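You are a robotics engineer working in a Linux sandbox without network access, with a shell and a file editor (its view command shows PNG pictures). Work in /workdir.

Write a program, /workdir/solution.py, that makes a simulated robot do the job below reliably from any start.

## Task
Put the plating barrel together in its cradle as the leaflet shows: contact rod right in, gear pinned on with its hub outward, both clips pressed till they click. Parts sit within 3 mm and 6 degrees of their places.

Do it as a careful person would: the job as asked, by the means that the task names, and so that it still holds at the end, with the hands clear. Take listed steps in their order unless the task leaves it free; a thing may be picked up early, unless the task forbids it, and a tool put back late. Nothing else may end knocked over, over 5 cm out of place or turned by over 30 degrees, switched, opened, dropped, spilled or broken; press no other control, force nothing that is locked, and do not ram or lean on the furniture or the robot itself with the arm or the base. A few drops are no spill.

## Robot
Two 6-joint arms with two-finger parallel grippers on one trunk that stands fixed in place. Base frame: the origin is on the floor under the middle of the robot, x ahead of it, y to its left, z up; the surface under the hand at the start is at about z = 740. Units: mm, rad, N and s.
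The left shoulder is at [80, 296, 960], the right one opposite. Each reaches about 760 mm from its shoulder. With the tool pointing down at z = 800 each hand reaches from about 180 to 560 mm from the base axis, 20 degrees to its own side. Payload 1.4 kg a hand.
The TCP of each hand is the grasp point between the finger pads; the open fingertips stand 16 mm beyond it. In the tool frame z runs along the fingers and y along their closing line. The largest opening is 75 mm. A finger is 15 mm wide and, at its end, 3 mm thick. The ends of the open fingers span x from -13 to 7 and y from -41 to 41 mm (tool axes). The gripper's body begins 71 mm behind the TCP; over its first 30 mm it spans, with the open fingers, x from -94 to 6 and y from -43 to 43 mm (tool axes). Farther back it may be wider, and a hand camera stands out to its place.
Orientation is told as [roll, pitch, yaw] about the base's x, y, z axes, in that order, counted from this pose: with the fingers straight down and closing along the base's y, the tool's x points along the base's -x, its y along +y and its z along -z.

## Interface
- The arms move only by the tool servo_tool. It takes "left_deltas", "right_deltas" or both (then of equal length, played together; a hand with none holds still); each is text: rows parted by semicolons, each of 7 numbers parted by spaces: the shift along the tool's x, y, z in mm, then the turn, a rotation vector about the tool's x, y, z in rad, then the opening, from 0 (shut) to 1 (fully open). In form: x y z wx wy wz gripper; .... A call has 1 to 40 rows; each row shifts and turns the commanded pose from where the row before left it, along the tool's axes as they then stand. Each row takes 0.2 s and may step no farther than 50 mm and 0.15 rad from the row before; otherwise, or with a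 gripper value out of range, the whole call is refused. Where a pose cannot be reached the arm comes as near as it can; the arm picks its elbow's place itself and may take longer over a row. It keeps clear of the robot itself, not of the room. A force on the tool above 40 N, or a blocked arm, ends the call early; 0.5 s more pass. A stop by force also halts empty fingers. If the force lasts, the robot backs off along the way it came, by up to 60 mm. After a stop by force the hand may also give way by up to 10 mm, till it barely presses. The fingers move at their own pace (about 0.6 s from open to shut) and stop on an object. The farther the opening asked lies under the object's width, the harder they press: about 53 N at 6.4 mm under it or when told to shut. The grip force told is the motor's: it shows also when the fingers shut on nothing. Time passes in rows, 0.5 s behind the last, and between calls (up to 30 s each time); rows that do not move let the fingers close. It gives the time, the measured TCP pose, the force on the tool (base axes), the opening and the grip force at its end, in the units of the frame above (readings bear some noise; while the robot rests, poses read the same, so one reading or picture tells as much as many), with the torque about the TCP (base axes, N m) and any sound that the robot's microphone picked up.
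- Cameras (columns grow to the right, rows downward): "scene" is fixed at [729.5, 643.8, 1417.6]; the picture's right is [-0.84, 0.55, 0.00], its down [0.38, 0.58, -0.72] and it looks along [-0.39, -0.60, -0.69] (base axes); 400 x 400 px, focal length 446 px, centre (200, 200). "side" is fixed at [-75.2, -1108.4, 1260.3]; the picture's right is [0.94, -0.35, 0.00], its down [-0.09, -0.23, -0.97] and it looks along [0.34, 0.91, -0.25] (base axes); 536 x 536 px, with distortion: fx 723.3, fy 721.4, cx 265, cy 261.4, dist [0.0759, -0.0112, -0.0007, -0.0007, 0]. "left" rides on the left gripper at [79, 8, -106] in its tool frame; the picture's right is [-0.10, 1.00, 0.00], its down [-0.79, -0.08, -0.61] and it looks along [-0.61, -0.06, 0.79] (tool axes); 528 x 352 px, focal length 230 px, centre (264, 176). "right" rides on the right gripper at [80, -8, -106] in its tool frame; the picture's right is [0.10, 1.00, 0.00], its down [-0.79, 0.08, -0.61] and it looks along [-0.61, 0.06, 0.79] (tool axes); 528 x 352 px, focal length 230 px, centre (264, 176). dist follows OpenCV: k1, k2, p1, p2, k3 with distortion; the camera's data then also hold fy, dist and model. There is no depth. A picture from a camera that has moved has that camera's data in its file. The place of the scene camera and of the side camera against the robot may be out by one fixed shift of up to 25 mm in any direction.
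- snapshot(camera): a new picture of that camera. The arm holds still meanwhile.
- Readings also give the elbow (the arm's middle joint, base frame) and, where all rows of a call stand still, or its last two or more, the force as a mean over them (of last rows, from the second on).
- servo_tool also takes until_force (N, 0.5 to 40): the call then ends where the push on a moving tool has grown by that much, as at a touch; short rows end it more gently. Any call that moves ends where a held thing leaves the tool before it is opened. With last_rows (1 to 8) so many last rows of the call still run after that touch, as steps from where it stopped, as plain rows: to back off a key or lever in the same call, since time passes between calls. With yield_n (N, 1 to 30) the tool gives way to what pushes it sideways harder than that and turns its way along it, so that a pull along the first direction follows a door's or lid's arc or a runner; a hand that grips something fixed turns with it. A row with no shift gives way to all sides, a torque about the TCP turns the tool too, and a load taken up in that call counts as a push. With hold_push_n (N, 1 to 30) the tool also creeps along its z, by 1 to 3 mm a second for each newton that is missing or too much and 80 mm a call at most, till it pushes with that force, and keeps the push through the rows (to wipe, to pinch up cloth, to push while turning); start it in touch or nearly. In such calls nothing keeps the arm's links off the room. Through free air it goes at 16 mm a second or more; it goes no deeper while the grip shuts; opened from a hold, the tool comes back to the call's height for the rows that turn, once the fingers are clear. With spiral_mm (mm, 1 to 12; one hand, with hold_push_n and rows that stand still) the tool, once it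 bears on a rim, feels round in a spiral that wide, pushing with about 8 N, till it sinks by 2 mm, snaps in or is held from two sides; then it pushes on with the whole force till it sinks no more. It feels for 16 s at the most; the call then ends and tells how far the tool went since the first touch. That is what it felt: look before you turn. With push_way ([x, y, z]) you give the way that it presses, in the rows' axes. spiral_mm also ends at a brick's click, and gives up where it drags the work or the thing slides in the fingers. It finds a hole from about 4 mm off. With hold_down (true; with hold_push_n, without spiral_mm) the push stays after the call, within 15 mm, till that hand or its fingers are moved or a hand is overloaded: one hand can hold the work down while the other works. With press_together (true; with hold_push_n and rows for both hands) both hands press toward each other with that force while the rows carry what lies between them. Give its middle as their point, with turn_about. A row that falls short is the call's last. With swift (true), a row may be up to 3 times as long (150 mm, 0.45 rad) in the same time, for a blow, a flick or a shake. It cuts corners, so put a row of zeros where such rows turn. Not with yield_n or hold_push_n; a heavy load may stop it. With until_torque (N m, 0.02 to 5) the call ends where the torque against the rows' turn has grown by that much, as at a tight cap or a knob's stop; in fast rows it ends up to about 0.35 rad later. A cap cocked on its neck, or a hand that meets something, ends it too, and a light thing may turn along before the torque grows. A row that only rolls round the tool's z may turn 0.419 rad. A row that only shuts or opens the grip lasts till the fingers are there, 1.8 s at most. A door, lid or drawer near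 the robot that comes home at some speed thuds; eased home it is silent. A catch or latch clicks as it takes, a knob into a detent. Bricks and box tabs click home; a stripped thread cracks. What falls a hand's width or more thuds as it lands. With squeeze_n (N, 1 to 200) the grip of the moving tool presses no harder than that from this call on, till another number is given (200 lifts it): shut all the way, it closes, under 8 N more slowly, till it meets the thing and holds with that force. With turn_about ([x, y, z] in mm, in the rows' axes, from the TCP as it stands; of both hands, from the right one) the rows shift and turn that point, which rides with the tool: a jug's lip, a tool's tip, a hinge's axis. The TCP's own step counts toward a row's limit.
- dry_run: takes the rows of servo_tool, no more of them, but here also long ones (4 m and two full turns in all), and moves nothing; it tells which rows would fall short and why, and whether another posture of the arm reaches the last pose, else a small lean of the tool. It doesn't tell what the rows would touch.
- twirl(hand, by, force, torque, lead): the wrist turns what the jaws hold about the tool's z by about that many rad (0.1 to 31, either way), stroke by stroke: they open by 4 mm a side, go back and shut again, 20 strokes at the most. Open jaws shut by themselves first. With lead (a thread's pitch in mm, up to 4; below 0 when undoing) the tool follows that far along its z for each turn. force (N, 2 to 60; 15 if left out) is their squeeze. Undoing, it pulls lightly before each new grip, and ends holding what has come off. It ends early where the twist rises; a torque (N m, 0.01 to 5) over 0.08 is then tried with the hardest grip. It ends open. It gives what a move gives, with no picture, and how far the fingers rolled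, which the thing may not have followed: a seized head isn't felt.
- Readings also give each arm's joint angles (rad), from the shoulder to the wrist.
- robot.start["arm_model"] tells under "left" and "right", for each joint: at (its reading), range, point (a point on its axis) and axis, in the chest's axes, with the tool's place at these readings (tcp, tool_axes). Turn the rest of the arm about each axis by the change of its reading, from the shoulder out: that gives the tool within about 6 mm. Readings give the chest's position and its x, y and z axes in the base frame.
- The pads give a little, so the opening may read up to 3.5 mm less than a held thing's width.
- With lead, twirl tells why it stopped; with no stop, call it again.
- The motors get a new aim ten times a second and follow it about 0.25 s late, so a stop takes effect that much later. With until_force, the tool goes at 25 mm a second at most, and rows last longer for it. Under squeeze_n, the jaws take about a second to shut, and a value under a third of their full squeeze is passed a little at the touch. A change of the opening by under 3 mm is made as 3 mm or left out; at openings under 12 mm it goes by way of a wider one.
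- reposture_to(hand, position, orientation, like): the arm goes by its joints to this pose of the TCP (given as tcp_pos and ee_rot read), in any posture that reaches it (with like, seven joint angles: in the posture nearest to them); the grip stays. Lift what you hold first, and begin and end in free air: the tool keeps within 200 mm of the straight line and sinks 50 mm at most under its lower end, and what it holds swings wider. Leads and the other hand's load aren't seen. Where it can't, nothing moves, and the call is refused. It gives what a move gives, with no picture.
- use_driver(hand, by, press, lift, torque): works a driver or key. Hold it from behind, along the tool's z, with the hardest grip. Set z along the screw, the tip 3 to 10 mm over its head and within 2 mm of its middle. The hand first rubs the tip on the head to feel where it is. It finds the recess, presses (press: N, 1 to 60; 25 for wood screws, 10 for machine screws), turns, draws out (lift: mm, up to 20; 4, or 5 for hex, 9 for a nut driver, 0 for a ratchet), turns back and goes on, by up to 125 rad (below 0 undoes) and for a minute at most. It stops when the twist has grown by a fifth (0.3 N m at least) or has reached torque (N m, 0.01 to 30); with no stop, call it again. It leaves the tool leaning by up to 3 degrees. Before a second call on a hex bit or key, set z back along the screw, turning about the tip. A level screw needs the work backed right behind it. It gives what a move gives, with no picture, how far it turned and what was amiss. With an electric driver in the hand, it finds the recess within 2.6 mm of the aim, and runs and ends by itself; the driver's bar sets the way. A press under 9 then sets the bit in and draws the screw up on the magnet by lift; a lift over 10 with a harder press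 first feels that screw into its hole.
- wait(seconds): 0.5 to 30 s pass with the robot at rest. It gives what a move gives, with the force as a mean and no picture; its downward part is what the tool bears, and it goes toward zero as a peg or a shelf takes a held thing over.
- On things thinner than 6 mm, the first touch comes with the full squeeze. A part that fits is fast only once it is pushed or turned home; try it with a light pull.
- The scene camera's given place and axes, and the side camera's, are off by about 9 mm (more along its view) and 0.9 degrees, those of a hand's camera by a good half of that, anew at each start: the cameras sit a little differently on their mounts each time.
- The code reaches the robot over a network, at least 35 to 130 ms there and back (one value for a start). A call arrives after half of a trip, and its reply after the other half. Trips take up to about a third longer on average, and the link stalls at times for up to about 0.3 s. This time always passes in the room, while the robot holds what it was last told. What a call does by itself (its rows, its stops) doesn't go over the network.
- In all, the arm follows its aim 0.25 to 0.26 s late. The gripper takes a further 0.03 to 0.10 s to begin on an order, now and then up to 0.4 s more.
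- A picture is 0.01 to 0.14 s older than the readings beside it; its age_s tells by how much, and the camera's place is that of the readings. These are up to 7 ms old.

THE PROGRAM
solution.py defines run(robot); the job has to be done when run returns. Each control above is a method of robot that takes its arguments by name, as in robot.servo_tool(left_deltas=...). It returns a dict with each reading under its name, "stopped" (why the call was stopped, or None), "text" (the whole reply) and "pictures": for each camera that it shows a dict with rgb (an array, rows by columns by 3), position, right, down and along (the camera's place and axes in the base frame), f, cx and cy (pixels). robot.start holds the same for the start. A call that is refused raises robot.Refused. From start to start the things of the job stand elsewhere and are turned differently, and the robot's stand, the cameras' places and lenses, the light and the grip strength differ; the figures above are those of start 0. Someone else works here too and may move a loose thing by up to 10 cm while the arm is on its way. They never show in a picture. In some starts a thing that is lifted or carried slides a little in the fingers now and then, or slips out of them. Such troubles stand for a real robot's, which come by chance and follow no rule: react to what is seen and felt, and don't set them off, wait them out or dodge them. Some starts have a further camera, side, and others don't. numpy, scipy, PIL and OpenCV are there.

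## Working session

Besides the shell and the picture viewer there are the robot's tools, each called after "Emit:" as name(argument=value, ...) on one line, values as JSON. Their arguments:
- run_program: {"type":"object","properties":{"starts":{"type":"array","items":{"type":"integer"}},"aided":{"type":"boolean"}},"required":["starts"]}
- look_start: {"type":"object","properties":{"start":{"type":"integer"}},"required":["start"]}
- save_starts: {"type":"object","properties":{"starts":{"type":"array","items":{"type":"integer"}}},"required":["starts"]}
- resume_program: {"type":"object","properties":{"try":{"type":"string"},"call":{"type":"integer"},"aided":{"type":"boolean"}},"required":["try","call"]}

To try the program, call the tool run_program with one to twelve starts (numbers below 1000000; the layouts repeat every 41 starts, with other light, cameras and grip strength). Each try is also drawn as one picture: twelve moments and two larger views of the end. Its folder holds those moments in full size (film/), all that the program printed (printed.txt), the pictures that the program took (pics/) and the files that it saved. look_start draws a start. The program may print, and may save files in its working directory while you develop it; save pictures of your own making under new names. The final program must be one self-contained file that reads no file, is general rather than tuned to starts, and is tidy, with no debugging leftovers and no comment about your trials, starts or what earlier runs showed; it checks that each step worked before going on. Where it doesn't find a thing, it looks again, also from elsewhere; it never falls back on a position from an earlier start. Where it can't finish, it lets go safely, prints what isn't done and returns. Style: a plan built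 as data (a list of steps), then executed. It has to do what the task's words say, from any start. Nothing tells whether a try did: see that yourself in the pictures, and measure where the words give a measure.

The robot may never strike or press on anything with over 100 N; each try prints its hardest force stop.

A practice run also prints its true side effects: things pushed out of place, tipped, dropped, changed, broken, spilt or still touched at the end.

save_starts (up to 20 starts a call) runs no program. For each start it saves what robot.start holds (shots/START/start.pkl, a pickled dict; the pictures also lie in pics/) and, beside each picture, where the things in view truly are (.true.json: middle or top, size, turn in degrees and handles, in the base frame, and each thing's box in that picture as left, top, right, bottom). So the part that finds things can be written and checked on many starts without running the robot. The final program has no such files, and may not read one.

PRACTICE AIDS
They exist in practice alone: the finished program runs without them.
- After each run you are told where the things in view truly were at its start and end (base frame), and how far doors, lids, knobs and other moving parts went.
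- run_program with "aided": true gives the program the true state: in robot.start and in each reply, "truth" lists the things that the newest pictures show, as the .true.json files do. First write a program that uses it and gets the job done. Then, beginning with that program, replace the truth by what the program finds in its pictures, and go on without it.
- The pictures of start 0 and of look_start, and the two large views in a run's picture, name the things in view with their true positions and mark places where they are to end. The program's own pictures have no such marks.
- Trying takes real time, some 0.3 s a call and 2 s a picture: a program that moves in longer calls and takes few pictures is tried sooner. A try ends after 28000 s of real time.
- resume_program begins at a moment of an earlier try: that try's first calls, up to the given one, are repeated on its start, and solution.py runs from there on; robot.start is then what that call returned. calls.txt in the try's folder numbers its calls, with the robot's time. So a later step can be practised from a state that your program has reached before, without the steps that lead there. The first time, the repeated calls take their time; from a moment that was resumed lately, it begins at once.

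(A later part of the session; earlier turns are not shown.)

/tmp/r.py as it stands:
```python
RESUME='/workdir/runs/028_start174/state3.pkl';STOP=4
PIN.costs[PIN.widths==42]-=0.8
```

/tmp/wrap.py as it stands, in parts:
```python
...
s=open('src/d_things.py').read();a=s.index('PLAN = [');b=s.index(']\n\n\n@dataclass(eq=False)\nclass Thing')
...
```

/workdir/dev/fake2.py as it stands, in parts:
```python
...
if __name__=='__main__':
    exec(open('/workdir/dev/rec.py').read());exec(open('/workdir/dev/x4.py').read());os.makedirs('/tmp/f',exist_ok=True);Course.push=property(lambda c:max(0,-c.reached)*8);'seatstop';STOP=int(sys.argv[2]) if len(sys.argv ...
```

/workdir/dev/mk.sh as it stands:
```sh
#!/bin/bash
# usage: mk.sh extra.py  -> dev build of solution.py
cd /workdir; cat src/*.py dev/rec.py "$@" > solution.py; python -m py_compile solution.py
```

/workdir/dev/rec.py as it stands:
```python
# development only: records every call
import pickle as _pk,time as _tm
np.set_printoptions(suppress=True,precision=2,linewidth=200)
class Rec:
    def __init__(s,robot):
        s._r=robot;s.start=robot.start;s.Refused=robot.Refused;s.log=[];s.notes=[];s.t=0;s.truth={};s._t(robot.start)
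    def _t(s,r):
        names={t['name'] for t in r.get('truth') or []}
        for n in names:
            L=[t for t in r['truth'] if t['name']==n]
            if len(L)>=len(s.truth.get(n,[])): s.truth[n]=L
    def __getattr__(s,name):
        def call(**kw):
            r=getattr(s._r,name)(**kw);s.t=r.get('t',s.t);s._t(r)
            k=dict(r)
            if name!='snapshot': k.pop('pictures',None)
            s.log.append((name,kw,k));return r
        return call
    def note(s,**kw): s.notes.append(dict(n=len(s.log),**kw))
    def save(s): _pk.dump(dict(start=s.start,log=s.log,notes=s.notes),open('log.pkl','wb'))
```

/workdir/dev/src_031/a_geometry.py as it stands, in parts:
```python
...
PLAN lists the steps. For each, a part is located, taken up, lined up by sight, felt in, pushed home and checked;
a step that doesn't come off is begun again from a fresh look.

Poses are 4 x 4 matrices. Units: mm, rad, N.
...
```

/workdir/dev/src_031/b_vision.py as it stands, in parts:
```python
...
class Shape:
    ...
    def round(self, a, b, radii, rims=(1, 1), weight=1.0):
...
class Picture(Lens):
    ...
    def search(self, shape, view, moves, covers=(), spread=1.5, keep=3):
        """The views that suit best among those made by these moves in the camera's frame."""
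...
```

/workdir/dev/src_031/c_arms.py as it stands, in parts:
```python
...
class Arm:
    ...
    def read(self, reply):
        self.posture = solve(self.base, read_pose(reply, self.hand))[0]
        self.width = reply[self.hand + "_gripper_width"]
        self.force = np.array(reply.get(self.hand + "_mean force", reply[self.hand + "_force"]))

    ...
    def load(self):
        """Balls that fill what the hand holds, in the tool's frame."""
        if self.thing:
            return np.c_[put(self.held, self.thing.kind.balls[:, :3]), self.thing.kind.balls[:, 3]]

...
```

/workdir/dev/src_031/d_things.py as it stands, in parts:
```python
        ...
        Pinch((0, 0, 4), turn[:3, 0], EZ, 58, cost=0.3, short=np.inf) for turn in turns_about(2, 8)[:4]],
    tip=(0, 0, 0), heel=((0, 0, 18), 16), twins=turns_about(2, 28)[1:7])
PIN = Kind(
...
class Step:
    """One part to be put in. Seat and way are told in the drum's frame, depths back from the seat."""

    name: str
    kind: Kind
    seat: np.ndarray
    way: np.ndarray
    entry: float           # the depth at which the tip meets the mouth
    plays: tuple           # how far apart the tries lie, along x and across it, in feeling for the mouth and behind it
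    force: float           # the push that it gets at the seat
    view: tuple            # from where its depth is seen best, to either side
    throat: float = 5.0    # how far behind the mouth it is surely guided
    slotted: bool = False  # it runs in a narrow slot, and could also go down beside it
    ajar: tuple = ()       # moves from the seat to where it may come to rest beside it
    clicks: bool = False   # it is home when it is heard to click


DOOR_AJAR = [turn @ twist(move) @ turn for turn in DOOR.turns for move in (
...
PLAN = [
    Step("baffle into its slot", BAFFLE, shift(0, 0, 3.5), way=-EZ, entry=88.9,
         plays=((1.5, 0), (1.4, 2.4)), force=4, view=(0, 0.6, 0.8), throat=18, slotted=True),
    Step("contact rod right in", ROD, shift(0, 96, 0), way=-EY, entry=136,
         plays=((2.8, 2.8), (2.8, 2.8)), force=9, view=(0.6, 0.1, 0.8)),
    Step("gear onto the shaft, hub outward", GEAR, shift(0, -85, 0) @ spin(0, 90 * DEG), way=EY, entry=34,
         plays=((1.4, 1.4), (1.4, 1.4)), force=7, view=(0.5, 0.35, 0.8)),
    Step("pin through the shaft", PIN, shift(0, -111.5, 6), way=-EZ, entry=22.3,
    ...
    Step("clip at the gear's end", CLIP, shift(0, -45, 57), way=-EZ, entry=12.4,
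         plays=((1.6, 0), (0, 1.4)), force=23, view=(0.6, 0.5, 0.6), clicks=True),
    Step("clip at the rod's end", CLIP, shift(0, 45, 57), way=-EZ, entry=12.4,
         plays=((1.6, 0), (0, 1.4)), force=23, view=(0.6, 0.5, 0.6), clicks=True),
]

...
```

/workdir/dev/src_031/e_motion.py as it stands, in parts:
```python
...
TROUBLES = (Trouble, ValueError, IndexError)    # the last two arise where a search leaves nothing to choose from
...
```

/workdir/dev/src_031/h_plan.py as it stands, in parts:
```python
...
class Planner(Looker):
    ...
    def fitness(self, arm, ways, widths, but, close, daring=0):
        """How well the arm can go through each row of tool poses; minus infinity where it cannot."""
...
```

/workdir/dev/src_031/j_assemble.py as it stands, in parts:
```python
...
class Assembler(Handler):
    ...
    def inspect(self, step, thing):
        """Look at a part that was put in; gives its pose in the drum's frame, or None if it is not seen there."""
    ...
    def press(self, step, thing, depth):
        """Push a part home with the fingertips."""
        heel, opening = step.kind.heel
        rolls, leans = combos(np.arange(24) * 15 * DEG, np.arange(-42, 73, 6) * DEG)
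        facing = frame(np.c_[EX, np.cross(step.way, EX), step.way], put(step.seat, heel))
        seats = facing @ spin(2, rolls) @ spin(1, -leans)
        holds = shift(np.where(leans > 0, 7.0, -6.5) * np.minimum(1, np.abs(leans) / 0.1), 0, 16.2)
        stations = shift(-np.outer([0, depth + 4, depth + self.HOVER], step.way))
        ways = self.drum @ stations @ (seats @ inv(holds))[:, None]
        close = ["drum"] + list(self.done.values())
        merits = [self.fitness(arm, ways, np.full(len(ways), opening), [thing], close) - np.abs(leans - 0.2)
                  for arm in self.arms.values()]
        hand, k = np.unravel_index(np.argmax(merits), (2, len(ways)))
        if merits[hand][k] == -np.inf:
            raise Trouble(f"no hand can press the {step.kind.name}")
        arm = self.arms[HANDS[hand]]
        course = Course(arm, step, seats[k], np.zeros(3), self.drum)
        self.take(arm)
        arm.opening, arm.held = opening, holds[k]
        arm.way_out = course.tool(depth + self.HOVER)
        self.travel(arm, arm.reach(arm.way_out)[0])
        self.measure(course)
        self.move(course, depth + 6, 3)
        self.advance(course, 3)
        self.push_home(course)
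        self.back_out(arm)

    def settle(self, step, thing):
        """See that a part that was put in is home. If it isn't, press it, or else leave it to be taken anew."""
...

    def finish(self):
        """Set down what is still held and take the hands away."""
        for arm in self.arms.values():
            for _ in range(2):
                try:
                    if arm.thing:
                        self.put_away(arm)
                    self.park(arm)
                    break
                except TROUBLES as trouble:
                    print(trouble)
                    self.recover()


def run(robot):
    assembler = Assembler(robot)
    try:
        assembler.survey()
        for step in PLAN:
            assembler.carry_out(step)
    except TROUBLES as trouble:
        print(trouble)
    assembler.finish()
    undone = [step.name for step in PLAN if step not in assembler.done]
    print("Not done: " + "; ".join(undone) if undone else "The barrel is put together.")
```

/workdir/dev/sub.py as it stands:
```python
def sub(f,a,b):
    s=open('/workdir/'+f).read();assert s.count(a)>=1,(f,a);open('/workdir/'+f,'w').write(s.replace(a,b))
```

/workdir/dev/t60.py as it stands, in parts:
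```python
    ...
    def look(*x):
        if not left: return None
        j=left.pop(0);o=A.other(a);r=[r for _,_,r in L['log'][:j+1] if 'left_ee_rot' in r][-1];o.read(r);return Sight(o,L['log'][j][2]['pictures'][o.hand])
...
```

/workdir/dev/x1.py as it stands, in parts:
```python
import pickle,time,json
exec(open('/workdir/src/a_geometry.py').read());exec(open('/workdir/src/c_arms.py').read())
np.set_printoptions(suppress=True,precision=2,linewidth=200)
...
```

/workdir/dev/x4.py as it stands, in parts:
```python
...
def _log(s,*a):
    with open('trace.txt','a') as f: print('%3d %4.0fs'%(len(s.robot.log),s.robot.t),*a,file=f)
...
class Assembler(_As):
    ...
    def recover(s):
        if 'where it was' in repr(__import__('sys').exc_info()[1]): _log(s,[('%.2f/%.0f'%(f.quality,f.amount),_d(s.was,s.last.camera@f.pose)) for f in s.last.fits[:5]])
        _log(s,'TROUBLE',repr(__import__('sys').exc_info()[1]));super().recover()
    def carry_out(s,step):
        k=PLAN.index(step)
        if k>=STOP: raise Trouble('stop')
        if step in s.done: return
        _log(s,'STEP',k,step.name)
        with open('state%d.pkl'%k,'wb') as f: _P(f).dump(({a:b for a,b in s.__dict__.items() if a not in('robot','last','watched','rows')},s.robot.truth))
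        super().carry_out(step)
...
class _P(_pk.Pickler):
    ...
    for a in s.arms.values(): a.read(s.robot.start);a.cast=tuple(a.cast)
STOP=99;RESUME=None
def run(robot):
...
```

```bash
cd /workdir; sed -n '/STEP 5/,$p' runs/033_start1253/trace.txt | cut -c1-330; python - <<'E'
import pickle
L=pickle.load(open('/workdir/runs/033_start1253/log.pkl','rb'))
for i in range(352,368):
    r=L['log'][i][2]
    print(i,L['log'][i][0],r.get('t'),r.get('heard'),r.get('right_force'),r.get('left_force'),[ (t['name'][:8],t['centre']) for t in r.get('truth') or [] if any(n in t['name'] for n in('rod','drum','gear'))])
E
cat > dev/rodmove.py <<'E'
# for each aided run: how the rod's depth (true, relative to the drum) changed after step 1
import sys,pickle,glob,re,numpy as np
for d in sorted(sum((glob.glob('/workdir/runs/%s_*'%r) for r in sys.argv[1:]),[])):
    try: L=pickle.load(open(d+'/log.pkl','rb'));T=open(d+'/trace.txt').read()
    except Exception: continue
    steps={int(m[2]):int(m[1]) for m in re.finditer(r'^ *(\d+) +\d+s STEP (\d)',T,re.M)}
    if 2 not in steps: continue
    seq=[]
    for i,r in enumerate(L['log']):
        if i<steps[2]-1 or not isinstance(r[2],dict): continue
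        t={x['name']:x['centre'] for x in r[2].get('truth') or []}
        if 'contact rod' in t and 'barrel drum' in t: seq.append((i,t['contact rod'][1]-t['barrel drum'][1]-57))
    if not seq: continue
    out=[];last=None
    for i,v in seq:
        if last is None or abs(v-last)>=2: out.append('%d(s%d):%+.0f'%(i,max(k for k in steps if steps[k]<=i+1),v));last=v
    print(d[-13:],*out,'end %+.0f'%seq[-1][1])
E
python dev/rodmove.py 026 027 028 030 032 033
```

```text
323  684s STEP 5 clip at the gear's end
326  698s locate clip 0.42 [12 -206 -53] [-3.4 -0.2  0.4]
326  698s choose right direct merit 2.0 width 16 lean 12 spot cpu 110
328  705s  pregrasp q 0.34 [-1.2 -0.0 0.0][0.0 0.0 0.4] [-4.  -1.3  0.4]
335  713s  lower 0.2 miss [-0.6 0.2 -0.2] F [-0 -0 2]
336  714s  grip 0 -> 17.0
340  727s   move 25:27.3[-0.4 -0.2]F-2 x2 aside [0.0 0.0 0.0] trim [1.7 1.0 -0.2]
341  727s  held 0.41 tip [-1.0 0.0 -0.7] turn [-0.2 0.5 0.2] w 17.0 
341  727s  drum 0.63/66 ribs 0.9 mouth [0.7 1.2 -0.2] [0.3 0.3 0.3]
341  727s  measured True ERR [1.0 -2.3 0.4]
343  730s   move 19:18.5[-0.2 -0.6]F1 x2 aside [0.0 0.0 0.0] trim [0.9 1.1 -0.2]
344  730s  drum 0.56/83 ribs 1.4 mouth [1.9 0.6 -0.1] [0.3 0.3 0.1]
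349  736s   move 18:18.1[1.2 1.6]F-1 x5 aside [0.0 0.0 0.0] trim [4.0 2.2 -0.2]
355  742s  advance True 15:18.0[2.0 1.3]F-0 13:14.3[0.5 0.1]F1 10:11.2[-0.9 -0.1]F-1 8:9.3[0.4 -0.2]F1 5:5.6[-0.2 -0.3]F0 3:3.7[-0.1 -0.3]F0
356  742s  held 0.34 tip [0.2 -0.1 0.1] turn [0.0 0.5 0.1] w 17.0 
356  742s  drum 0.54/91 ribs 1.3 mouth [1.9 0.2 -0.6] [0.2 0.4 0.1]
356  742s  measured True ERR [0.9 -3.0 1.0]
359  746s  advance True 2:3.6[0.0 -0.0]F1 -1:1.7[-0.7 -0.5]F4
367  754s  push True 4:4.3[-0.1 0.1]F1 f4:1.7[-0.3 -0.3][-5 -4 -0] f6:1.2[-0.6 -0.6][4 4 7] f9:0.6[-0.8 -0.1][-3 -3 4] f12:0.1[-1.1 0.0][-2 -2 8] f14:-0.3[-0.8 -0.2][-2 -1 13] f16:-0.6[-0.8 -0.3][-2 -3 12] f19:-1.9[-1.3 -1.0][-1 -0 16]*
368  756s  grip 37 -> 37.0
369  758s STEP 6 clip at the rod's end
371  763s locate clip 0.27 [108 -106 -53] [-1.4 -3.3  0.3]
371  763s choose right direct merit 0.5 width 14 lean 36 spot cpu 114
373  769s  pregrasp q 0.42 [0.5 -1.0 0.0][-0.5 -0.3 -1.9] [-0.3 -2.9  0.4]
380  777s  lower 0.4 miss [-1.8 -0.6 -0.4] F [-0 -0 2]
381  778s  grip 0 -> 12.9
385  790s   move 25:24.1[-1.5 -0.7]F1 x2 aside [0.0 0.0 0.0] trim [3.5 -0.6 0.9]
386  790s  held 0.41 tip [0.4 0.5 0.2] turn [-0.2 0.0 0.7] w 12.6 
386  790s  drum 0.53/48 ribs -0.4 mouth [2.9 -0.7 0.8] [-0.1 0.1 -0.5]
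386  790s  measured True ERR [-1.4 -0.8 -0.1]
389  794s   move 19:19.3[0.2 -0.0]F1 x3 aside [0.0 0.0 0.0] trim [3.1 -3.4 -1.0]
390  794s  drum 0.48/48 ribs -0.1 mouth [2.4 -0.5 -0.0] [-0.0 0.2 -0.5]
392  797s   move 18:19.4[-0.4 0.4]F1 x2 aside [0.0 0.0 0.0] trim [4.2 -1.5 -1.1]
397  802s  advance True 15:16.5[-0.4 -1.2]F1 13:14.5[-0.2 -0.9]F1 10:8.8[0.2 -0.9]F1 8:6.7[0.5 -0.9]F1 5:3.5[-0.1 -1.4]F1
398  802s  held 0.42 tip [0.1 0.6 0.0] turn [-0.3 0.1 -0.1] w 12.6 
398  802s  drum 0.55/53 ribs 0.2 mouth [1.9 0.3 0.2] [0.0 -0.1 -0.4]
398  802s  measured True ERR [-0.4 0.4 0.2]
401  806s  advance True 2:2.0[-0.6 -0.6]F-0 -1:1.2[-0.3 -0.1]F2
408  813s  push True 4:2.9[-0.2 -0.7]F-1 f4:-0.2[0.8 -1.2][2 4 7] f6:-1.1[-0.3 -0.2][-2 -3 5] f9:-1.9[0.2 -1.2][-2 -1 10] f12:-2.6[0.3 -1.6][-0 2 15] f14:-3.1[0.0 -1.8][-2 -0 14] f16:-4.4[-0.1 -2.3][-3 0 19]*
409  814s  grip 33 -> 32.6
352 servo_tool 740.2 None [2.9, 3.6, 1.4] [0.3, -0.1, -0.5] [('contact ', [396.0, 93.0, 808.0]), ('drive ge', [395.0, -45.0, 808.0]), ('barrel d', [396.0, 36.0, 814.0])]
353 servo_tool 741.3 None [3.0, 3.7, 0.1] [0.6, -0.5, 0.7] [('contact ', [396.0, 93.0, 808.0]), ('drive ge', [395.0, -45.0, 808.0]), ('barrel d', [396.0, 36.0, 814.0])]
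354 servo_tool 742.3 None [3.4, 3.0, 0.4] [0.6, 0.2, 0.2] [('contact ', [396.0, 93.0, 808.0]), ('drive ge', [395.0, -45.0, 808.0]), ('barrel d', [396.0, 36.0, 814.0])]
355 snapshot None None None None [('contact ', [396.0, 93.0, 808.0]), ('drive ge', [395.0, -45.0, 808.0]), ('barrel d', [396.0, 36.0, 814.0])]
356 servo_tool 744.3 None [3.0, 2.9, 0.5] [0.6, -0.6, 0.0] [('contact ', [396.0, 93.0, 808.0]), ('drive ge', [395.0, -45.0, 808.0]), ('barrel d', [396.0, 36.0, 814.0])]
357 servo_tool 745.4 None [2.5, 2.2, 0.7] [-0.6, 0.9, 0.1] [('contact ', [396.0, 93.0, 808.0]), ('drive ge', [395.0, -45.0, 808.0]), ('barrel d', [396.0, 36.0, 814.0])]
358 servo_tool 746.4 None [4.0, 4.0, 4.0] [-0.2, -0.8, -0.4] [('contact ', [395.0, 100.0, 808.0]), ('drive ge', [395.0, -44.0, 808.0]), ('barrel d', [395.0, 38.0, 814.0])]
359 servo_tool 747.4 None [-5.1, -3.6, -0.3] [0.4, -0.5, 0.4] [('contact ', [395.0, 100.0, 808.0]), ('drive ge', [395.0, -44.0, 808.0]), ('barrel d', [395.0, 38.0, 814.0])]
360 servo_tool 748.4 None [3.9, 3.5, 6.6] [0.9, -0.8, 0.4] [('contact ', [395.0, 100.0, 808.0]), ('drive ge', [395.0, -44.0, 807.0]), ('barrel d', [395.0, 38.0, 814.0])]
361 servo_tool 749.4 None [-3.4, -2.7, 3.6] [-0.1, -0.1, 0.1] [('contact ', [395.0, 100.0, 808.0]), ('drive ge', [395.0, -44.0, 808.0]), ('barrel d', [395.0, 38.0, 814.0])]
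362 servo_tool 750.4 None [-1.7, -1.9, 7.5] [1.0, -0.9, 0.5] [('contact ', [395.0, 100.0, 808.0]), ('drive ge', [395.0, -44.0, 807.0]), ('barrel d', [395.0, 38.0, 814.0])]
363 servo_tool 751.5 None [-2.0, -1.0, 12.6] [-0.9, -1.0, 1.0] [('contact ', [395.0, 100.0, 808.0]), ('drive ge', [395.0, -44.0, 807.0]), ('barrel d', [395.0, 38.0, 814.0])]
364 servo_tool 752.5 None [-2.5, -3.2, 11.8] [0.6, -0.8, -0.1] [('contact ', [395.0, 100.0, 808.0]), ('drive ge', [395.0, -44.0, 807.0]), ('barrel d', [395.0, 38.0, 814.0])]
365 servo_tool 753.5 snap [-0.6, -0.1, 15.7] [-1.0, -0.3, -0.2] [('contact ', [395.0, 100.0, 808.0]), ('drive ge', [395.0, -44.0, 807.0]), ('barrel d', [395.0, 38.0, 814.0])]
366 servo_tool 754.5 None [-6.1, -4.3, -3.1] [0.2, -0.1, 0.1] [('contact ', [395.0, 100.0, 808.0]), ('drive ge', [395.0, -44.0, 808.0]), ('barrel d', [395.0, 38.0, 814.0])]
367 servo_tool 755.8 None [4.1, 3.4, 1.8] [0.3, -0.4, -0.1] [('contact ', [395.0, 100.0, 808.0]), ('drive ge', [395.0, -44.0, 808.0]), ('barrel d', [395.0, 38.0, 814.0])]
s/026_start37 248(s2):+0 end -1
s/026_start38 351(s2):+132 end +132
s/026_start39 240(s2):+0 end +0
s/026_start44 185(s2):+1 end +1
s/026_start51 203(s2):+0 end +0
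s/026_start73 200(s2):+0 end +0
/027_start102 175(s2):+0 end +0
/027_start110 181(s2):+0 end +1
/027_start133 182(s2):+0 end +0
/027_start143 190(s2):+0 323(s3):+2 end +2
s/027_start50 189(s2):+0 end -1
s/027_start66 186(s2):-1 end +0
s/027_start69 181(s2):+0 end +1
s/027_start92 181(s2):+0 end +0
/028_start107 188(s2):+0 end +0
/028_start151 167(s2):+0 end +0
/028_start174 180(s2):+0 end +0
/028_start184 188(s2):+0 end +0
/028_start192 177(s2):+0 end -1
/028_start215 197(s2):+0 end +1
/028_start225 162(s2):+0 end +0
/028_start266 163(s2):+0 end +0
/030_start256 183(s2):+0 end +0
/030_start266 154(s2):+0 end +1
s/030_start50 161(s2):+0 end +0
s/030_start62 156(s2):+0 end -1
s/030_start78 157(s2):+0 end +0
s/030_start79 148(s2):+0 end +1
s/030_start80 174(s2):+0 end +0
s/030_start83 169(s2):+0 end +0
s/030_start84 179(s2):+0 end +1
s/030_start85 157(s2):+0 end -1
032_start1230 182(s2):+0 end -1
032_start1233 151(s2):+0 end +0
032_start1234 191(s2):+0 end +0
032_start1239 173(s2):+0 end +0
032_start1240 162(s2):+0 end +1
032_start1241 154(s2):+0 370(s6):+2 end +2
032_start1242 181(s2):+0 end +1
032_start1243 192(s2):+0 end +0
032_start1245 165(s2):+0 end +0
032_start1246 153(s2):+0 end +0
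032_start1247 183(s2):+0 end -1
032_start1248 147(s2):+0 end +0
033_start1250 175(s2):+0 end +0
033_start1251 155(s2):+0 end -1
033_start1253 168(s2):+0 358(s5):+5 end +5
033_start1254 185(s2):+0 end +1
033_start1255 184(s2):+0 end +0
033_start1257 246(s2):+0 end +0
033_start1258 165(s2):+0 end +0
033_start1259 171(s2):+0 end +0
033_start1260 160(s2):+0 end +0
033_start1261 155(s2):+0 end +1
033_start1262 171(s2):+0 end +0
033_start1263 163(s2):+0 end -1
```

```bash
cd /workdir; python - <<'E'
import glob,re,numpy as np
R={1:[],2:[]}
for d in sorted(sum((glob.glob('/workdir/runs/%s_*'%r) for r in ('027','028','030','032','033')),[])):
    st=None
    for l in open(d+'/trace.txt'):
        m=re.search(r'STEP (\d)',l)
        if m: st=int(m[1])
        m=re.search(r'inspect True q (\S+) \[(\S+) (\S+) (\S+)\] \[.*?\] \[\(\[(\S+), (\S+), ',l)
        if m and st in R: R[st].append((float(m[1]),float(m[3]),float(m[6])))
for k in R:
    a=np.array(R[k]);print(k,len(a));print(np.round(a[np.argsort(a[:,1])][:,1:].T,1).tolist())
E
grep -n "def gear_shape" -A22 src/d_shapes.py; grep -n "def fitness" -A32 src/h_plan.py; grep -n "def recover" -A32 src/i_handle.py; grep -n "def back_out" -A22 src/i_handle.py
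```

```text
1 84
[[-2.0, -0.9, -0.9, -0.8, -0.8, -0.7, -0.7, -0.7, -0.7, -0.7, -0.6, -0.5, -0.5, -0.5, -0.4, -0.3, -0.2, -0.1, 0.1, 0.1, 0.3, 0.5, 0.5, 0.5, 0.6, 0.7, 0.7, 0.7, 0.7, 0.8, 0.8, 0.8, 0.8, 0.8, 0.9, 0.9, 0.9, 0.9, 0.9, 0.9, 0.9, 1.0, 1.0, 1.0, 1.1, 1.1, 1.2, 1.2, 1.4, 1.5, 44.9, 44.9, 46.4, 46.8, 46.9, 47.2, 47.4, 47.4, 47.7, 48.3, 48.7, 48.9, 48.9, 49.3, 49.6, 50.0, 50.8, 50.9, 51.1, 51.6, 52.5, 52.5, 53.1, 53.5, 53.8, 54.0, 54.4, 54.5, 55.7, 56.8, 56.8, 56.9, 58.6, 58.8], [43.0, 43.0, 43.0, 43.0, 43.0, 43.0, 43.0, 43.0, 43.0, 43.0, 43.0, 43.0, 43.0, 44.0, 43.0, 43.0, 43.0, 43.0, 43.0, 43.0, 43.0, 43.0, 43.0, 43.0, 43.0, 43.0, 43.0, 43.0, 43.0, 43.0, 43.0, 43.0, 43.0, 43.0, 43.0, 43.0, 43.0, 43.0, 43.0, 43.0, 43.0, 43.0, 43.0, 43.0, 43.0, 43.0, 43.0, 43.0, 43.0, 43.0, 88.0, 91.0, 91.0, 92.0, 92.0, 90.0, 91.0, 90.0, 91.0, 91.0, 94.0, 90.0, 92.0, 94.0, 92.0, 95.0, 95.0, 92.0, 94.0, 95.0, 96.0, 96.0, 96.0, 96.0, 97.0, 96.0, 98.0, 97.0, 102.0, 100.0, 101.0, 101.0, 103.0, 100.0]]
2 51
[[-8.0, -0.8, -0.8, -0.7, -0.5, -0.5, -0.5, -0.5, -0.5, -0.4, -0.4, -0.4, -0.4, -0.4, -0.4, -0.4, -0.4, -0.4, -0.3, -0.3, -0.3, -0.3, -0.3, -0.3, -0.3, -0.3, -0.3, -0.2, -0.2, -0.2, -0.2, -0.2, -0.2, -0.2, -0.2, -0.2, -0.1, -0.1, -0.1, -0.1, -0.1, -0.1, 0.0, -0.0, 0.0, -0.0, -0.0, 0.0, -0.0, 0.1, 0.1], [-100.0, -93.0, -95.0, -93.0, -93.0, -93.0, -93.0, -93.0, -93.0, -93.0, -93.0, -93.0, -93.0, -93.0, -93.0, -93.0, -94.0, -93.0, -93.0, -93.0, -93.0, -93.0, -93.0, -93.0, -93.0, -93.0, -93.0, -93.0, -93.0, -93.0, -93.0, -93.0, -93.0, -93.0, -93.0, -93.0, -93.0, -93.0, -93.0, -93.0, -93.0, -93.0, -93.0, -93.0, -93.0, -93.0, -93.0, -93.0, -93.0, -93.0, -93.0]]
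84:def gear_shape():
85-    """Origin in the middle of the flat face; the hub points along z."""
86-    shape = Shape(2.0)
87-    shape.round((0, 0, 0), (0, 0, 7.9), (28, 28), (0, 0), 0)
88-    shape.round((0, 0, 8), (0, 0, 18), (13, 13), (0.5, 1))
89-    for z in (0, 18):
90-        shape.path([(-6.4, -6.4, z), (6.4, -6.4, z), (6.4, 6.4, z), (-6.4, 6.4, z)], 2, True)
91-    for z, weight in ((8, 0.5), (0, 0.25)):
92-        tooth = [(25, -1.9, z), (29, -0.87, z), (29, 0.87, z), (25, 1.9, z)]
93-        shape.path(put(spin(2, np.arange(28) * np.pi / 14), tooth).reshape(-1, 3), weight, True)
94-    return shape
95-
96-
97-def pin_shape():
98-    """Origin where the shank leaves the head; the head points along z."""
99-    shape = Shape(1.5)
100-    shape.round((0, 0, 0), (0, 0, 19), (6.4, 6.4))
101-    shape.round((0, 0, 0), (0, 0, -19.3), (1.6, 1.6), (0, 0), 0.9)
102-    shape.round((0, 0, -19.3), (0, 0, -22.3), (1.6, 0.6), (0, 0.5), 0.9)
103-    return shape
104-
105-
106-RIBS = (-54.5, -35.5, 35.5, 54.5)
20:    def fitness(self, arm, ways, widths, but, close, daring=0):
21-        """How well the arm can go through each row of tool poses; minus infinity where it cannot."""
22-        if len(ways) > 300:
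23-            halves = zip(np.array_split(ways, 2), np.array_split(widths, 2))
24-            return np.concatenate([self.fitness(arm, *half, but, close, daring) for half in halves])
25-        postures, reach = arm.reach(ways)
26-        reach, merits = reach.min(1), np.full(len(ways), -np.inf)
27-        good = (reach > 0.07) & (np.abs(np.diff(postures, axis=1)).max((1, 2)) < 0.7)
28-        for width in np.unique(widths[good]):
29-            some = np.flatnonzero(good & (widths == width))
30-            some = some[self.room(arm, postures[some], width, but=but, alone=True, daring=daring).min(1) > 0.3]
31-            wide = self.room(arm, postures[some], width, but=(*but, *close), alone=True).min(1)
32-            merits[some] = (0.6 + 0.45 * np.log(np.minimum(1, reach[some] / 0.3))
33-                            + 0.1 * np.minimum(wide, 10) + 0.25 * np.minimum(wide, 0))
34-        return merits - 5 * np.maximum(0, STRETCHED + 0.15 - postures[..., 2].min(1))
35-
36-    def on_the_table(self, arm, thing, tools, widths):
37-        """The fitness of tool poses for taking the thing up, or for setting it down."""
38-        ways = shift(0, 0, np.array([0, 15, thing.lift])) @ tools[:, None]
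39-        return self.fitness(arm, ways, widths + self.SPARE, [thing], ["table", thing.kind.name + " holder"], 3)
40-
41-    def at_the_seat(self, arm, thing, step):
42-        """For each grip the best fitness for putting the part in, and the seat's turn that gives it."""
43-        kind = thing.kind
44-        seats = step.seat @ kind.turns
45-        usable = np.flatnonzero(np.isfinite(kind.shorts))
46-        depths = np.linspace(kind.shorts[usable] - self.OVERRUN * step.clicks, step.entry + self.HOVER, 3).T
47-        ways = self.drum @ shift(-depths[..., None] * step.way) @ (seats[:, None] @ kind.grips[usable])[:, :, None]
48-        ways = ways.reshape(-1, 3, 4, 4)
49-        close = ["drum"] + [other for other in self.things if other.state == "placed"]
50-        merits = np.full((len(seats), len(kind.grips)), -np.inf)
51-        openings = np.tile(kind.widths[usable] + 7, len(seats))
52-        merits[:, usable] = self.fitness(arm, ways, openings, [thing], close).reshape(len(seats), -1)
195:    def recover(self):
196-        """After trouble: note what was lost, and bring the hands into free air.
197-
198-        What was lost over the drum may have dropped into its place, and counts as placed till it has been looked at.
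199-        """
200-        reply = self.robot.wait(seconds=0.8)
201-        for arm in self.arms.values():
202-            arm.read(reply)
203-            if arm.emptied:
204-                thing, arm.thing = arm.thing, None
205-                fallen = put(arm.tool() @ arm.held, thing.kind.middle)
206-                thing.pose, thing.trust, thing.upset = shift(*fallen[:2], TABLE) @ thing.kind.rests[-1], 0.0, True
207-                thing.state = "placed" if (np.abs(put(inv(self.drum), fallen)[:2]) < (40, 160)).all() else "loose"
208-        for arm in sorted(self.arms.values(), key=lambda arm: bool(arm.thing)):
209-            try:
210-                if arm.thing and self.clicked:
211-                    self.let_go(arm, "placed", 1.0)
212-                self.back_out(arm)
213-                if self.other(arm).thing:
214-                    self.park(arm)
215-            except Trouble as trouble:
216-                print(trouble)
8:    def back_out(self, arm):
9-        """Leave a tight place by the straight way that was noted on going in."""
10-        way_out, arm.way_out = arm.way_out, None
11-        if way_out is not None:
12-            way = between(arm.frames(arm.aimed)[-1], way_out, 12)
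13-            for tool in way[arm.reach(way)[1] > 0.02][-1:]:
14-                self.glide(arm, tool)
15-
16-    def relax(self, arm):
17-        """Stop pressing on anything; most of the allowance for lag stays, lest the hand drag the work away."""
18-        arm.trim = 0.7 * arm.trim
19-        self.follow(arm, np.array([arm.posture]), rest=1)
20-
21-    def lower(self, arm, tool, heights=(20, 13, 7, 3, 0), up=EZ):
22-        """Come down to a pose by way of these heights; gives how far above it the hand was held up."""
23-        self.aim(arm, shift(heights[0] * up) @ tool, self.PADS, 2)
24-        for height in (*heights[1:], -3, -6):
25-            goal = shift(height * up) @ tool
26-            self.glide(arm, goal, rest=0)
27-            lag = -self.miss(arm, goal, self.PADS) @ up
28-            if min(lag, 4) + 0.5 * arm.force[2] > 5.3 or lag > 9 or height <= 0 and height + lag < 3.5:
29-                break
30-            self.correct(arm, goal, self.PADS, self.miss(arm, goal, self.PADS, up))
```

```bash
cd /workdir; sed -n '/STEP 2/,/STEP 4/p' runs/033_start1263/trace.txt | cut -c1-230 | grep -v "drum 0\|  move" | head -90; echo; sed -n '/STEP 5/,/STEP 6/p' runs/033_start1262/trace.txt | cut -c1-230 | grep -v "drum 0\|  move" | head -50
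```

```text
164  346s STEP 2 gear onto the shaft, hub outward
167  360s locate gear 0.60 [-122 -122 -59] [-1.5  1.1 -0. ]
167  360s choose right direct merit 1.8 width 26 lean 42 spot cpu 61
170  373s  pregrasp q 0.72 [0.1 -1.0 -0.1][-0.1 -0.2 -0.4] [-1.3  0.1 -0.1]
177  381s  lower 0.5 miss [-0.8 -0.4 -0.5] F [-1 0 1]
178  382s  grip 0 -> 24.6
180  392s TROUBLE Trouble('the gear slipped out of the fingers')
183  396s inspect False q 0.24 [0.1 -15.6 0.0] [2.0 -0.1 1.2] [([41.0, -204.0, -59.0], 84.0, 180)]
185  398s inspect False q 0.17 [0.1 -16.0 0.0] [0.3 -0.2 0.3] [([41.0, -204.0, -59.0], 84.0, 180)]
185  398s TROUBLE Trouble('the gear is not in its place')
190  408s locate gear 0.78 [43 -203 -59] [0.2 0.6 0.1]
190  408s choose left direct merit -inf width 26 lean 48 spot cpu 72
190  408s rake
198  437s  lower 0.7 miss [-0.2 0.2 -0.8] F [-6 -2 1]
200  445s raked [18 -229 -59] [('[0.45 -0.35 -0.10 -0.94 0.00 0.01]', '[-0 0 0]'), ('[0.17 0.66 0.08 -1.12 0.07 0.43]', '[4 1 -1]')]
202  448s locate gear 0.70 [-2 -251 -59] [-1.8  0.7  0.1]
202  448s choose left direct merit -inf width 26 lean 48 spot cpu 86
202  448s rake
210  478s  lower 1.7 miss [1.3 -1.2 -1.3] F [-1 1 2]
212  485s raked [-26 -273 -59] [('[0.45 -0.35 -0.10 -0.94 0.00 0.01]', '[0 1 0]'), ('[0.14 0.66 0.08 -0.85 -0.30 -0.94]', '[0 -0 -2]')]
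214  487s locate gear 0.63 [-44 -298 -59] [-0.7 -1.6  0.1]
214  487s choose left direct merit -inf width 26 lean 48 spot cpu 105
214  487s rake
221  518s  lower 1.1 miss [0.9 0.9 -0.6] F [-0 -0 1]
223  525s raked [-34 -270 -59] [('[0.45 -0.34 -0.10 -0.94 0.00 0.01]', '[1 -0 1]'), ('[-0.23 0.80 0.03 -0.85 0.61 0.13]', '[1 0 -3]')]
225  528s locate gear 0.76 [-27 -245 -59] [ 0.3  0.2 -1.9]
225  528s choose left exchange merit -3.8 width 58 lean 48 spot cpu 125
229  552s  pregrasp q 0.78 [-0.8 2.4 -0.2][0.0 0.1 0.1] [-0.2 -2.3 -1.7]
237  561s  lower -2.2 miss [0.9 -1.8 2.2] F [-1 2 1]
238  562s  grip 0 -> 55.7
239  565s pass on [360 35 1005] width 26
251  585s  grip 0 -> 24.6
252  586s  grip 67 -> 66.9
254  595s   seen 243 0.65 [2.9 -3.3 -1.5][-0.3 0.4 -1.4]
254  595s   seen 245 0.68 [2.6 -3.4 -1.5][-0.5 0.5 -1.5]
254  595s passed
258  603s  held 0.54 tip [0.1 0.1 0.0] turn [-0.1 0.5 0.3] w 24.6 
258  603s  measured False ERR [0.0 -1.0 -0.5]
265  632s  watch 0.81/33[0.1 0.7 0.7] 0.39/41[-0.9 0.1 0.4] tip [0.0 1.8 0.7] turn [0.2 0.0 0.3] ERR [0.1 -0.2 1.2]
271  638s  advance False 37:37.2[-0.9 -1.4]F2 34:34.7[-0.8 -0.8]F1 32:32.8[0.8 0.2]F2 30:31.0[1.0 0.7]F4 27:30.0[1.4 0.3]F10
276  643s  advance False 33:33.0[-0.4 -0.4]F1 31:31.7[-0.4 0.0]F2 28:30.6[-0.1 0.1]F7
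281  648s  advance False 33:34.2[0.2 0.1]F-1 31:32.9[-0.8 -0.8]F3 28:32.0[-0.8 -0.8]F7
286  653s  advance False 33:34.2[-0.3 -0.4]F-0 31:32.1[-1.3 -0.3]F2 28:30.7[-0.5 -0.2]F4 26:30.2[0.6 -0.4]F6
291  658s  advance False 33:35.1[-2.2 -0.9]F1 31:33.3[-1.8 -0.2]F3 28:32.6[0.5 -2.1]F5
297  664s  advance False 33:35.2[-1.0 -1.8]F0 31:33.3[-1.2 -1.1]F2 28:32.8[-0.1 -1.7]F4 26:32.4[-0.1 -1.8]F5
306  673s  advance True 33:35.0[-1.6 -0.0]F1 31:32.7[-1.3 0.8]F1 28:32.3[1.1 -0.3]F4 26:28.3[1.6 1.5]F0 18:20.8[0.0 1.4]F2 10:12.7[0.1 1.5]F3 2:4.0[0.2 1.2]F3
311  678s  push True f4:4.0[0.7 1.8][-3 -1 -0] f6:2.8[0.0 2.5][-2 -1 1] f9:0.1[-0.9 3.9][1 -2 -0] f12:-3.2[-1.6 4.9][-1 -4 -0]
312  679s  grip 45 -> 44.8
315  688s inspect True q 0.56 [-0.2 -0.4 -0.1] [0.1 -0.1 0.2] [([-2.0, -94.0, 0.0], 136.0, 90)]
315  688s STEP 3 pin through the shaft
317  696s locate pin 0.52 [110 -76 -62] [ 0.6 -2.6  0.4]
317  696s choose right detour merit 1.6 width 13 lean 36 spot cpu 139
319  712s  pregrasp q 0.56 [-0.1 2.5 3.1][0.1 0.2 0.0] [0.4 1.5 0.5]
325  718s  lower 0.1 miss [-1.2 -0.3 -0.1] F [-2 -0 2]
326  720s  grip 0 -> 11.2
330  732s  held 0.41 tip [-0.5 0.4 -0.8] turn [0.0 0.5 0.1] w 11.2 
340  742s  lower 1.3 miss [-0.8 0.2 -1.3] F [-4 -2 2]
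342  745s  grip 31 -> 31.0
345  750s locate pin 0.48 [-20 -292 -62] [-1.5 -0.7  0.5]
345  750s choose right direct merit 1.7 width 13 lean 30 spot cpu 146
348  767s  pregrasp q 0.56 [-0.0 1.1 -1.0][0.3 -0.0 -0.0] [-0.4  0.4  0.5]
355  775s  lower 0.6 miss [-0.5 -0.7 -0.6] F [-2 0 2]
356  776s  grip 0 -> 11.5
358  787s TROUBLE Trouble('the pin slipped out of the fingers')
361  793s inspect False q 0.13 [0.0 -0.0 17.9] [-0.4 -0.3 0.0] [([17.0, -171.0, -62.0], -35.0, 90)]
363  796s inspect False q 0.15 [0.1 -0.2 3.5] [0.3 -0.1 -0.0] [([17.0, -171.0, -62.0], -35.0, 90)]
363  796s TROUBLE Trouble('the pin is not in its place')
368  805s locate pin 0.47 [19 -174 -62] [ 0.5 -2.7  0.5]
368  805s choose right detour merit 1.9 width 13 lean 30 spot cpu 161
370  824s  pregrasp q 0.53 [-0.0 3.2 1.5][0.0 0.2 -0.0] [-1.1  0.5  0.5]
377  832s  lower -0.4 miss [-0.4 -0.1 0.4] F [-2 0 2]
378  833s  grip 0 -> 11.5
381  841s  held 0.56 tip [-0.2 0.5 -0.4] turn [0.2 0.4 0.3] w 11.5 
391  851s  lower 0.5 miss [-0.4 -0.8 -0.5] F [-1 -1 2]
393  853s  grip 32 -> 31.4
396  858s locate pin 0.45 [-115 -100 -62] [-0.8  0.5 -0.2]
396  858s choose right direct merit 1.7 width 13 lean 30 spot cpu 168
399  875s  pregrasp q 0.49 [-0.0 -0.5 -1.3][-0.4 0.2 -0.0] [ 0.4 -0.3 -0.2]
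406  882s  lower 1.3 miss [-0.4 0.4 -1.3] F [-1 -1 1]
407  884s  grip 0 -> 11.5
412  896s  held 0.60 tip [-0.8 0.2 -0.6] turn [-0.1 -0.1 -0.0] w 11.5 
412  896s  measured True ERR [1.0 -1.5 0.2]
425  909s  advance True 25:24.4[-0.8 -0.4]F1 23:23.6[-0.3 0.1]F1 20:20.7[0.1 0.2]F2 18:18.6[0.3 -0.6]F2 15:15.6[0.7 -0.7]F3 7:8.1[0.7 -0.4]F3 3:3.1[1.1 -0.4]F1
428  912s  push True f4:0.2[0.7 -1.1][-4 2 3] f6:-0.9[0.5 -0.2][-3 0 5]
429  913s  grip 32 -> 31.4
432  920s inspect True q 0.63 [-0.1 0.2 0.5] [0.2 0.3 0.0] [([-1.0, -111.0, 5.0], -86.0, 0)]
432  920s STEP 4 door onto the collar

316  642s STEP 5 clip at the gear's end
319  653s locate clip 0.35 [8 -199 -53] [11.  -0.3  0.4]
319  653s choose right direct merit 0.5 width 14 lean 35 spot cpu 105
321  657s  pregrasp q 0.42 [-1.7 -0.9 0.2][-0.7 0.1 2.7] [12.9 -0.   0.5]
328  665s  lower 1.7 miss [-0.4 0.4 -1.7] F [0 -0 2]
329  666s  grip 0 -> 12.9
331  671s TROUBLE Trouble('the clip slipped out of the fingers')
334  675s inspect False q 0.26 [-0.1 0.2 -0.0] [-0.3 -0.1 0.6] [([63.0, -144.0, -61.0], 7.0, 90), ([-127.0, -293.0, -53.0], -60.0, 0)]
336  678s inspect False q 0.23 [0.2 -0.2 8.5] [-0.7 -0.5 -0.3] [([63.0, -144.0, -61.0], 7.0, 90), ([-127.0, -293.0, -53.0], -60.0, 0)]
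336  678s TROUBLE Trouble('the clip is not in its place')
339  683s locate clip 0.35 [-130 -298 -53] [ 15.5 -12.1   0.4]
339  683s choose left direct merit 0.6 width 16 lean 42 spot cpu 111
343  702s  pregrasp q 0.44 [2.6 -8.1 0.0][-0.2 0.1 1.1] [ 22.2 -17.3   0.5]
350  710s  lower 1.5 miss [-0.8 0.5 -1.5] F [-2 4 3]
351  711s  grip 0 -> 17.0
356  720s  held 0.45 tip [-1.5 0.8 -0.6] turn [0.0 -0.6 -0.3] w 17.0 
356  720s  measured False ERR [1.8 -6.6 -2.1]
361  739s  watch 0.37/56[-0.8 -0.3 0.4] 0.44/96[0.1 -0.9 0.3] tip [-1.8 5.3 1.7] turn [0.5 0.1 -0.4] ERR [0.1 -1.4 -0.4]
373  751s  advance True 15:12.9[0.3 0.6]F-0 13:10.4[-0.5 0.7]F-0 10:9.8[1.4 1.2]F1 8:7.7[0.0 0.1]F-2 5:7.6[0.9 0.7]F2 3:4.9[-0.3 0.5]F2 0:2.7[0.3 0.6]F1
379  757s  advance True 2:1.7[-0.9 -0.7]F0
385  763s  push True 4:3.7[-0.6 -0.3]F1 f4:0.3[-1.4 -0.9][5 -2 4] f6:-0.8[-1.1 -0.3][-3 2 5] f9:-1.5[-1.6 -0.3][-2 2 7] f12:-2.3[-2.2 -1.2][-4 2 10] f14:-4.1[-2.3 -1.0][-0 1 11]*
386  764s  grip 37 -> 37.0
387  766s STEP 6 clip at the rod's end
```

```bash
cd /workdir; python - <<'E'
exec(open('/workdir/dev/sub.py').read())
sub('src/d_things.py','''    clicks: bool = False   # it is home when it is heard to click
''','''    clicks: bool = False   # it is home when it is heard to click
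    slides: bool = False   # later work can shake it from its seat
''')
sub('src/d_things.py','force=9, view=(0.6, 0.1, 0.8)),','force=9, view=(0.6, 0.1, 0.8), slides=True),')
sub('src/d_things.py','force=7, view=(0.5, 0.35, 0.8)),','force=7, view=(0.5, 0.35, 0.8), slides=True),')
sub('src/d_things.py','heel=((0, 0, 18), 16)','heel=((0, 0, 8), 36)')
sub('src/d_things.py','''clicks=True),
]
''','''clicks=True),
]
RECHECKS = [step for step in reversed(PLAN) if step.slides]
''')
sub('src/j_assemble.py','''        close = ["drum"] + list(self.done.values())
        merits = [self.fitness(arm, ways, np.full(len(ways), opening), [thing], close) - np.abs(leans - 0.2)
''','''        merits = [self.fitness(arm, ways, np.full(len(ways), opening), [thing], ["drum"]) - np.abs(leans - 0.2)
''')
sub('src/j_assemble.py','''    def finish(self):
''','''    def recheck(self, step):
        """See that a part is still home now that all the others are in, and press it home again if it isn't."""
        thing = self.done.pop(step)
        for _ in range(3):
            try:
                self.settle(step, thing)
                self.done[step] = thing
                return
            except TROUBLES as trouble:
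                print(f"{step.name}: {trouble}")
                self.recover()

    def finish(self):
''')
sub('src/j_assemble.py','''            assembler.carry_out(step)
''','''            assembler.carry_out(step)
        for step in RECHECKS:
            assembler.recheck(step)
''')
sub('src/a_geometry.py','''a step that doesn't come off is begun again from a fresh look.
''','''a step that doesn't come off is begun again from a fresh look. The parts that can slide are checked once more at the end.
''')
sub('dev/x4.py','''    def carry_out(s,step):
''','''    def recheck(s,step):
        _log(s,'RECHECK',step.name)
        with open('state%d.pkl'%(7+RECHECKS.index(step)),'wb') as f: _P(f).dump(({a:b for a,b in s.__dict__.items() if a not in('robot','last','watched','rows')},s.robot.truth))
        if FORCE:
            t=s.done.pop(step)
            try: s.inspect(step,t);s.press(step,t,3.0)
            except TROUBLES as e: s.recover()
            s.done[step]=t
        super().recheck(step)
    def carry_out(s,step):
''')
sub('dev/x4.py','STOP=99;','FORCE=False;STOP=99;')
E
awk 'length>120' src/*.py; grep -n "def look_at" -A42 src/g_look.py; grep -n "def in_the_way" -A8 src/*.py; sed -n '365,372p' runs/033_start1253/calls.txt
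```

```text
a step that doesn't come off is begun again from a fresh look. The parts that can slide are checked once more at the end.
45:    def look_at(self, target, distances, liking, but=()):
46-        """Take a picture of the target with a free hand; liking rates the directions from the target to the camera."""
47-        blockers, choices = self.in_the_way(but), []
48-        blockers += [(gripper_shape(arm.side, arm.width), arm.tool()) for arm in self.arms.values() if arm.thing]
49-        for arm in [arm for arm in self.arms.values() if not arm.thing]:
50-            postures, cameras = self.vantages(arm, target, distances, 24)
51-            merits = (liking(unit(cameras[:, :3, 3] - target)) + self.random.normal(0, 0.04, len(cameras))
52-                      - 0.06 * np.abs(postures - arm.posture).max(1)
53-                      + 0.1 * arm.side * np.tanh((target[1] - self.drum[1, 3]) / 100))
54-            choices += [(merits[k], arm, postures[k], cameras[k, :3, 3]) for k in np.argsort(-merits)[:60]]
55-        unblocked = ((arm, posture) for _, arm, posture, eye in sorted(choices, key=lambda choice: -choice[0])
56-                     if not any(shape.hides(put(inv(pose), eye), put(inv(pose), target[None]))[0]
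57-                                for shape, pose in blockers))
58-        for arm, posture in itertools.islice(unblocked, 3):
59-            self.take(arm)
60-            arm.opening = 75
61-            with suppress(NoWay):
62-                self.travel(arm, posture)
63-                return self.snap(arm)
64-        return self.look_at(target, 1.3 * np.array(distances), liking, but) if distances[0] < 250 else None
65-
66-    # ---- the drum and the arms' errors
67-
68-    def seat_camera(self, arm):
69-        """Where the camera sits on the hand, from the fingers in its pictures."""
70-        pictures = [s.picture for s in self.sights if s.arm is arm and s.width > 74]
71-        edges = gripper_shape(arm.side, 75)
72-        edges.solids = []
73-        nominal = inv(nominal_mount(arm.side))
74-        moves = shift(*combos(np.arange(-12, 12.1, 1.5), np.arange(-12, 12.1, 1.5), np.arange(-21, 22, 3)))
75-        guesses = [inv(arm.mount)] + pictures[-1].search(edges, nominal, moves, keep=2)
76-        prior = sure(8, 8, 8, 0.008, 0.008, 0.008)
77-        fits = [Fit(edges, pictures, (), guess, nominal, prior, BLURS) for guess in guesses]
78-        arm.mount = inv(max(fits, key=lambda fit: fit.quality).pose)
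79-
80-    def spot_drum(self, sight, places, reach):
81-        prior = sure(*[reach] * 3, *[reach / 600] * 3)
82-        fit = max((sight.fit(DRUM, place, sight.covers(), prior, reach, (4, *BLURS)) for place in places),
83-                  key=lambda fit: fit.quality * min(1, fit.amount / 100))
84-        if fit.quality > 0.37 and fit.amount > 100:
85-            sight.drum = fit
86-        return sight.drum
87-
src/g_look.py:21:    def in_the_way(self, but=()):
src/g_look.py-22-        """The things that are known well enough to count as covers."""
src/g_look.py-23-        fixed = [each for name, each in self.fixtures.items() if name not in ("robot", "unknown", *but)]
src/g_look.py-24-        return fixed + [(thing.kind.shape, thing.pose) for thing in self.things
src/g_look.py-25-                        if thing.trust > 0.2 and thing.state != "held" and thing not in but]
src/g_look.py-26-
src/g_look.py-27-    def vantages(self, arm, target, distances, margin, count=1500):
src/g_look.py-28-        """Free postures in which the hand's camera has the target clear of the fingers, and the camera's poses."""
src/g_look.py-29-        draw = self.random.uniform
365 752.5 s servo_tool
366 753.5 s servo_tool
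367 754.5 s servo_tool
368 755.8 s servo_tool
369 757.6 s servo_tool
370 763.2 s servo_tool
371 763.3 s snapshot
372 769.0 s servo_tool
```

```bash
cd /workdir; python - <<'E'
exec(open('/workdir/dev/sub.py').read())
sub('src/a_geometry.py',"The parts that can slide are checked once more at the end.","Parts that can slide are checked again at the end.")
E
awk 'length>120' src/*.py; echo "RESUME='/workdir/runs/033_start1253/state6.pkl'" > /tmp/r.py; bash dev/mk.sh dev/x4.py /tmp/r.py
```

```text
(no output)
```

Emit:
resume_program(try="033_start1253", call=369, aided=true)

```text
start 1253: the program ran to its end; ended at 871 s after 70 calls; force stops 0; side effects: none; picture: runs/034_start1253/film.png
truly, at the start (base frame, mm): baffle plate middle [275.0, 180.0, 785.0], turned -90.0 degrees; contact rod middle [495.0, 224.0, 755.0], turned 90.0 degrees; drive gear middle [252.0, -93.0, 749.0], turned 106.0 degrees; lock pin middle [326.0, -126.0, 746.0], turned -80.0 degrees; barrel door middle [258.0, 76.0, 753.0], turned -129.0 degrees; door clip middle [503.0, -54.0, 755.0], turned -2.0 degrees; door clip middle [407.0, -156.0, 755.0], turned 146.0 degrees; barrel drum middle [395.0, 37.0, 814.0], turned -90.0 degrees; barrel leaflet middle [667.0, -15.0, 873.0], turned -93.0 degrees
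truly, at the end (base frame, mm): baffle plate middle [395.0, 50.0, 812.0], turned -175.0 degrees; contact rod middle [396.0, 93.0, 808.0], turned -5.0 degrees; drive gear middle [395.0, -45.0, 808.0], turned -43.0 degrees; lock pin middle [395.0, -62.0, 813.0], turned -159.0 degrees; barrel door middle [396.0, 49.0, 867.0], turned -90.0 degrees; door clip middle [396.0, 94.0, 867.0], turned -91.0 degrees; door clip middle [395.0, 4.0, 867.0], turned -90.0 degrees
The barrel is put together.
t 871 cpu 11 MB 167
```

```bash
cd /workdir; sed -n '/RECHECK/,$p' runs/034_start1253/trace.txt | cut -c1-330; echo "FORCE=True" > /tmp/r.py; bash dev/mk.sh dev/x4.py /tmp/r.py
```

```text
 49  826s RECHECK gear onto the shaft, hub outward
 51  829s  drum 0.33/76  mouth [-0.4 -0.2 -0.6] [0.1 -0.1 -0.1]
 51  829s inspect True q 0.33 [-0.1 -0.3 -0.1] [0.4 0.1 -0.2] [([0.0, -95.0, 0.0], -34.0, 90)]
 51  829s RECHECK contact rod right in
 54  840s  drum 0.49/111  mouth [0.3 -0.5 -0.1] [0.2 -0.1 -0.3]
 54  840s inspect True q 0.40 [0.0 6.1 0.1] [0.4 -0.0 0.8] [([1.0, 49.0, 0.0], -17.0, 89)]
 54  840s press
 56  848s  drum 0.55/99  mouth [2.7 1.0 -0.3] [0.1 0.2 -0.2]
 56  848s  measured False 
 60  853s   move 12:12.3[0.5 1.2]F1 x4 aside [0.0 0.0 0.0] trim [2.4 -0.6 2.7]
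 62  856s  advance True 4:4.5[1.1 0.7]F3 2:1.9[0.5 0.4]F3
 66  860s  push True f4:0.4[1.4 0.8][1 1 -1] f6:-1.6[0.4 1.1][1 4 -0] f9:-2.4[0.2 1.2][2 9 -2]
 69  866s  drum 0.48/81  mouth [0.7 -1.1 0.6] [0.1 -0.1 -0.2]
 69  866s inspect True q 0.44 [0.3 -0.0 0.1] [1.7 -0.5 0.9] [([1.0, 43.0, 0.0], -5.0, 89)]
```

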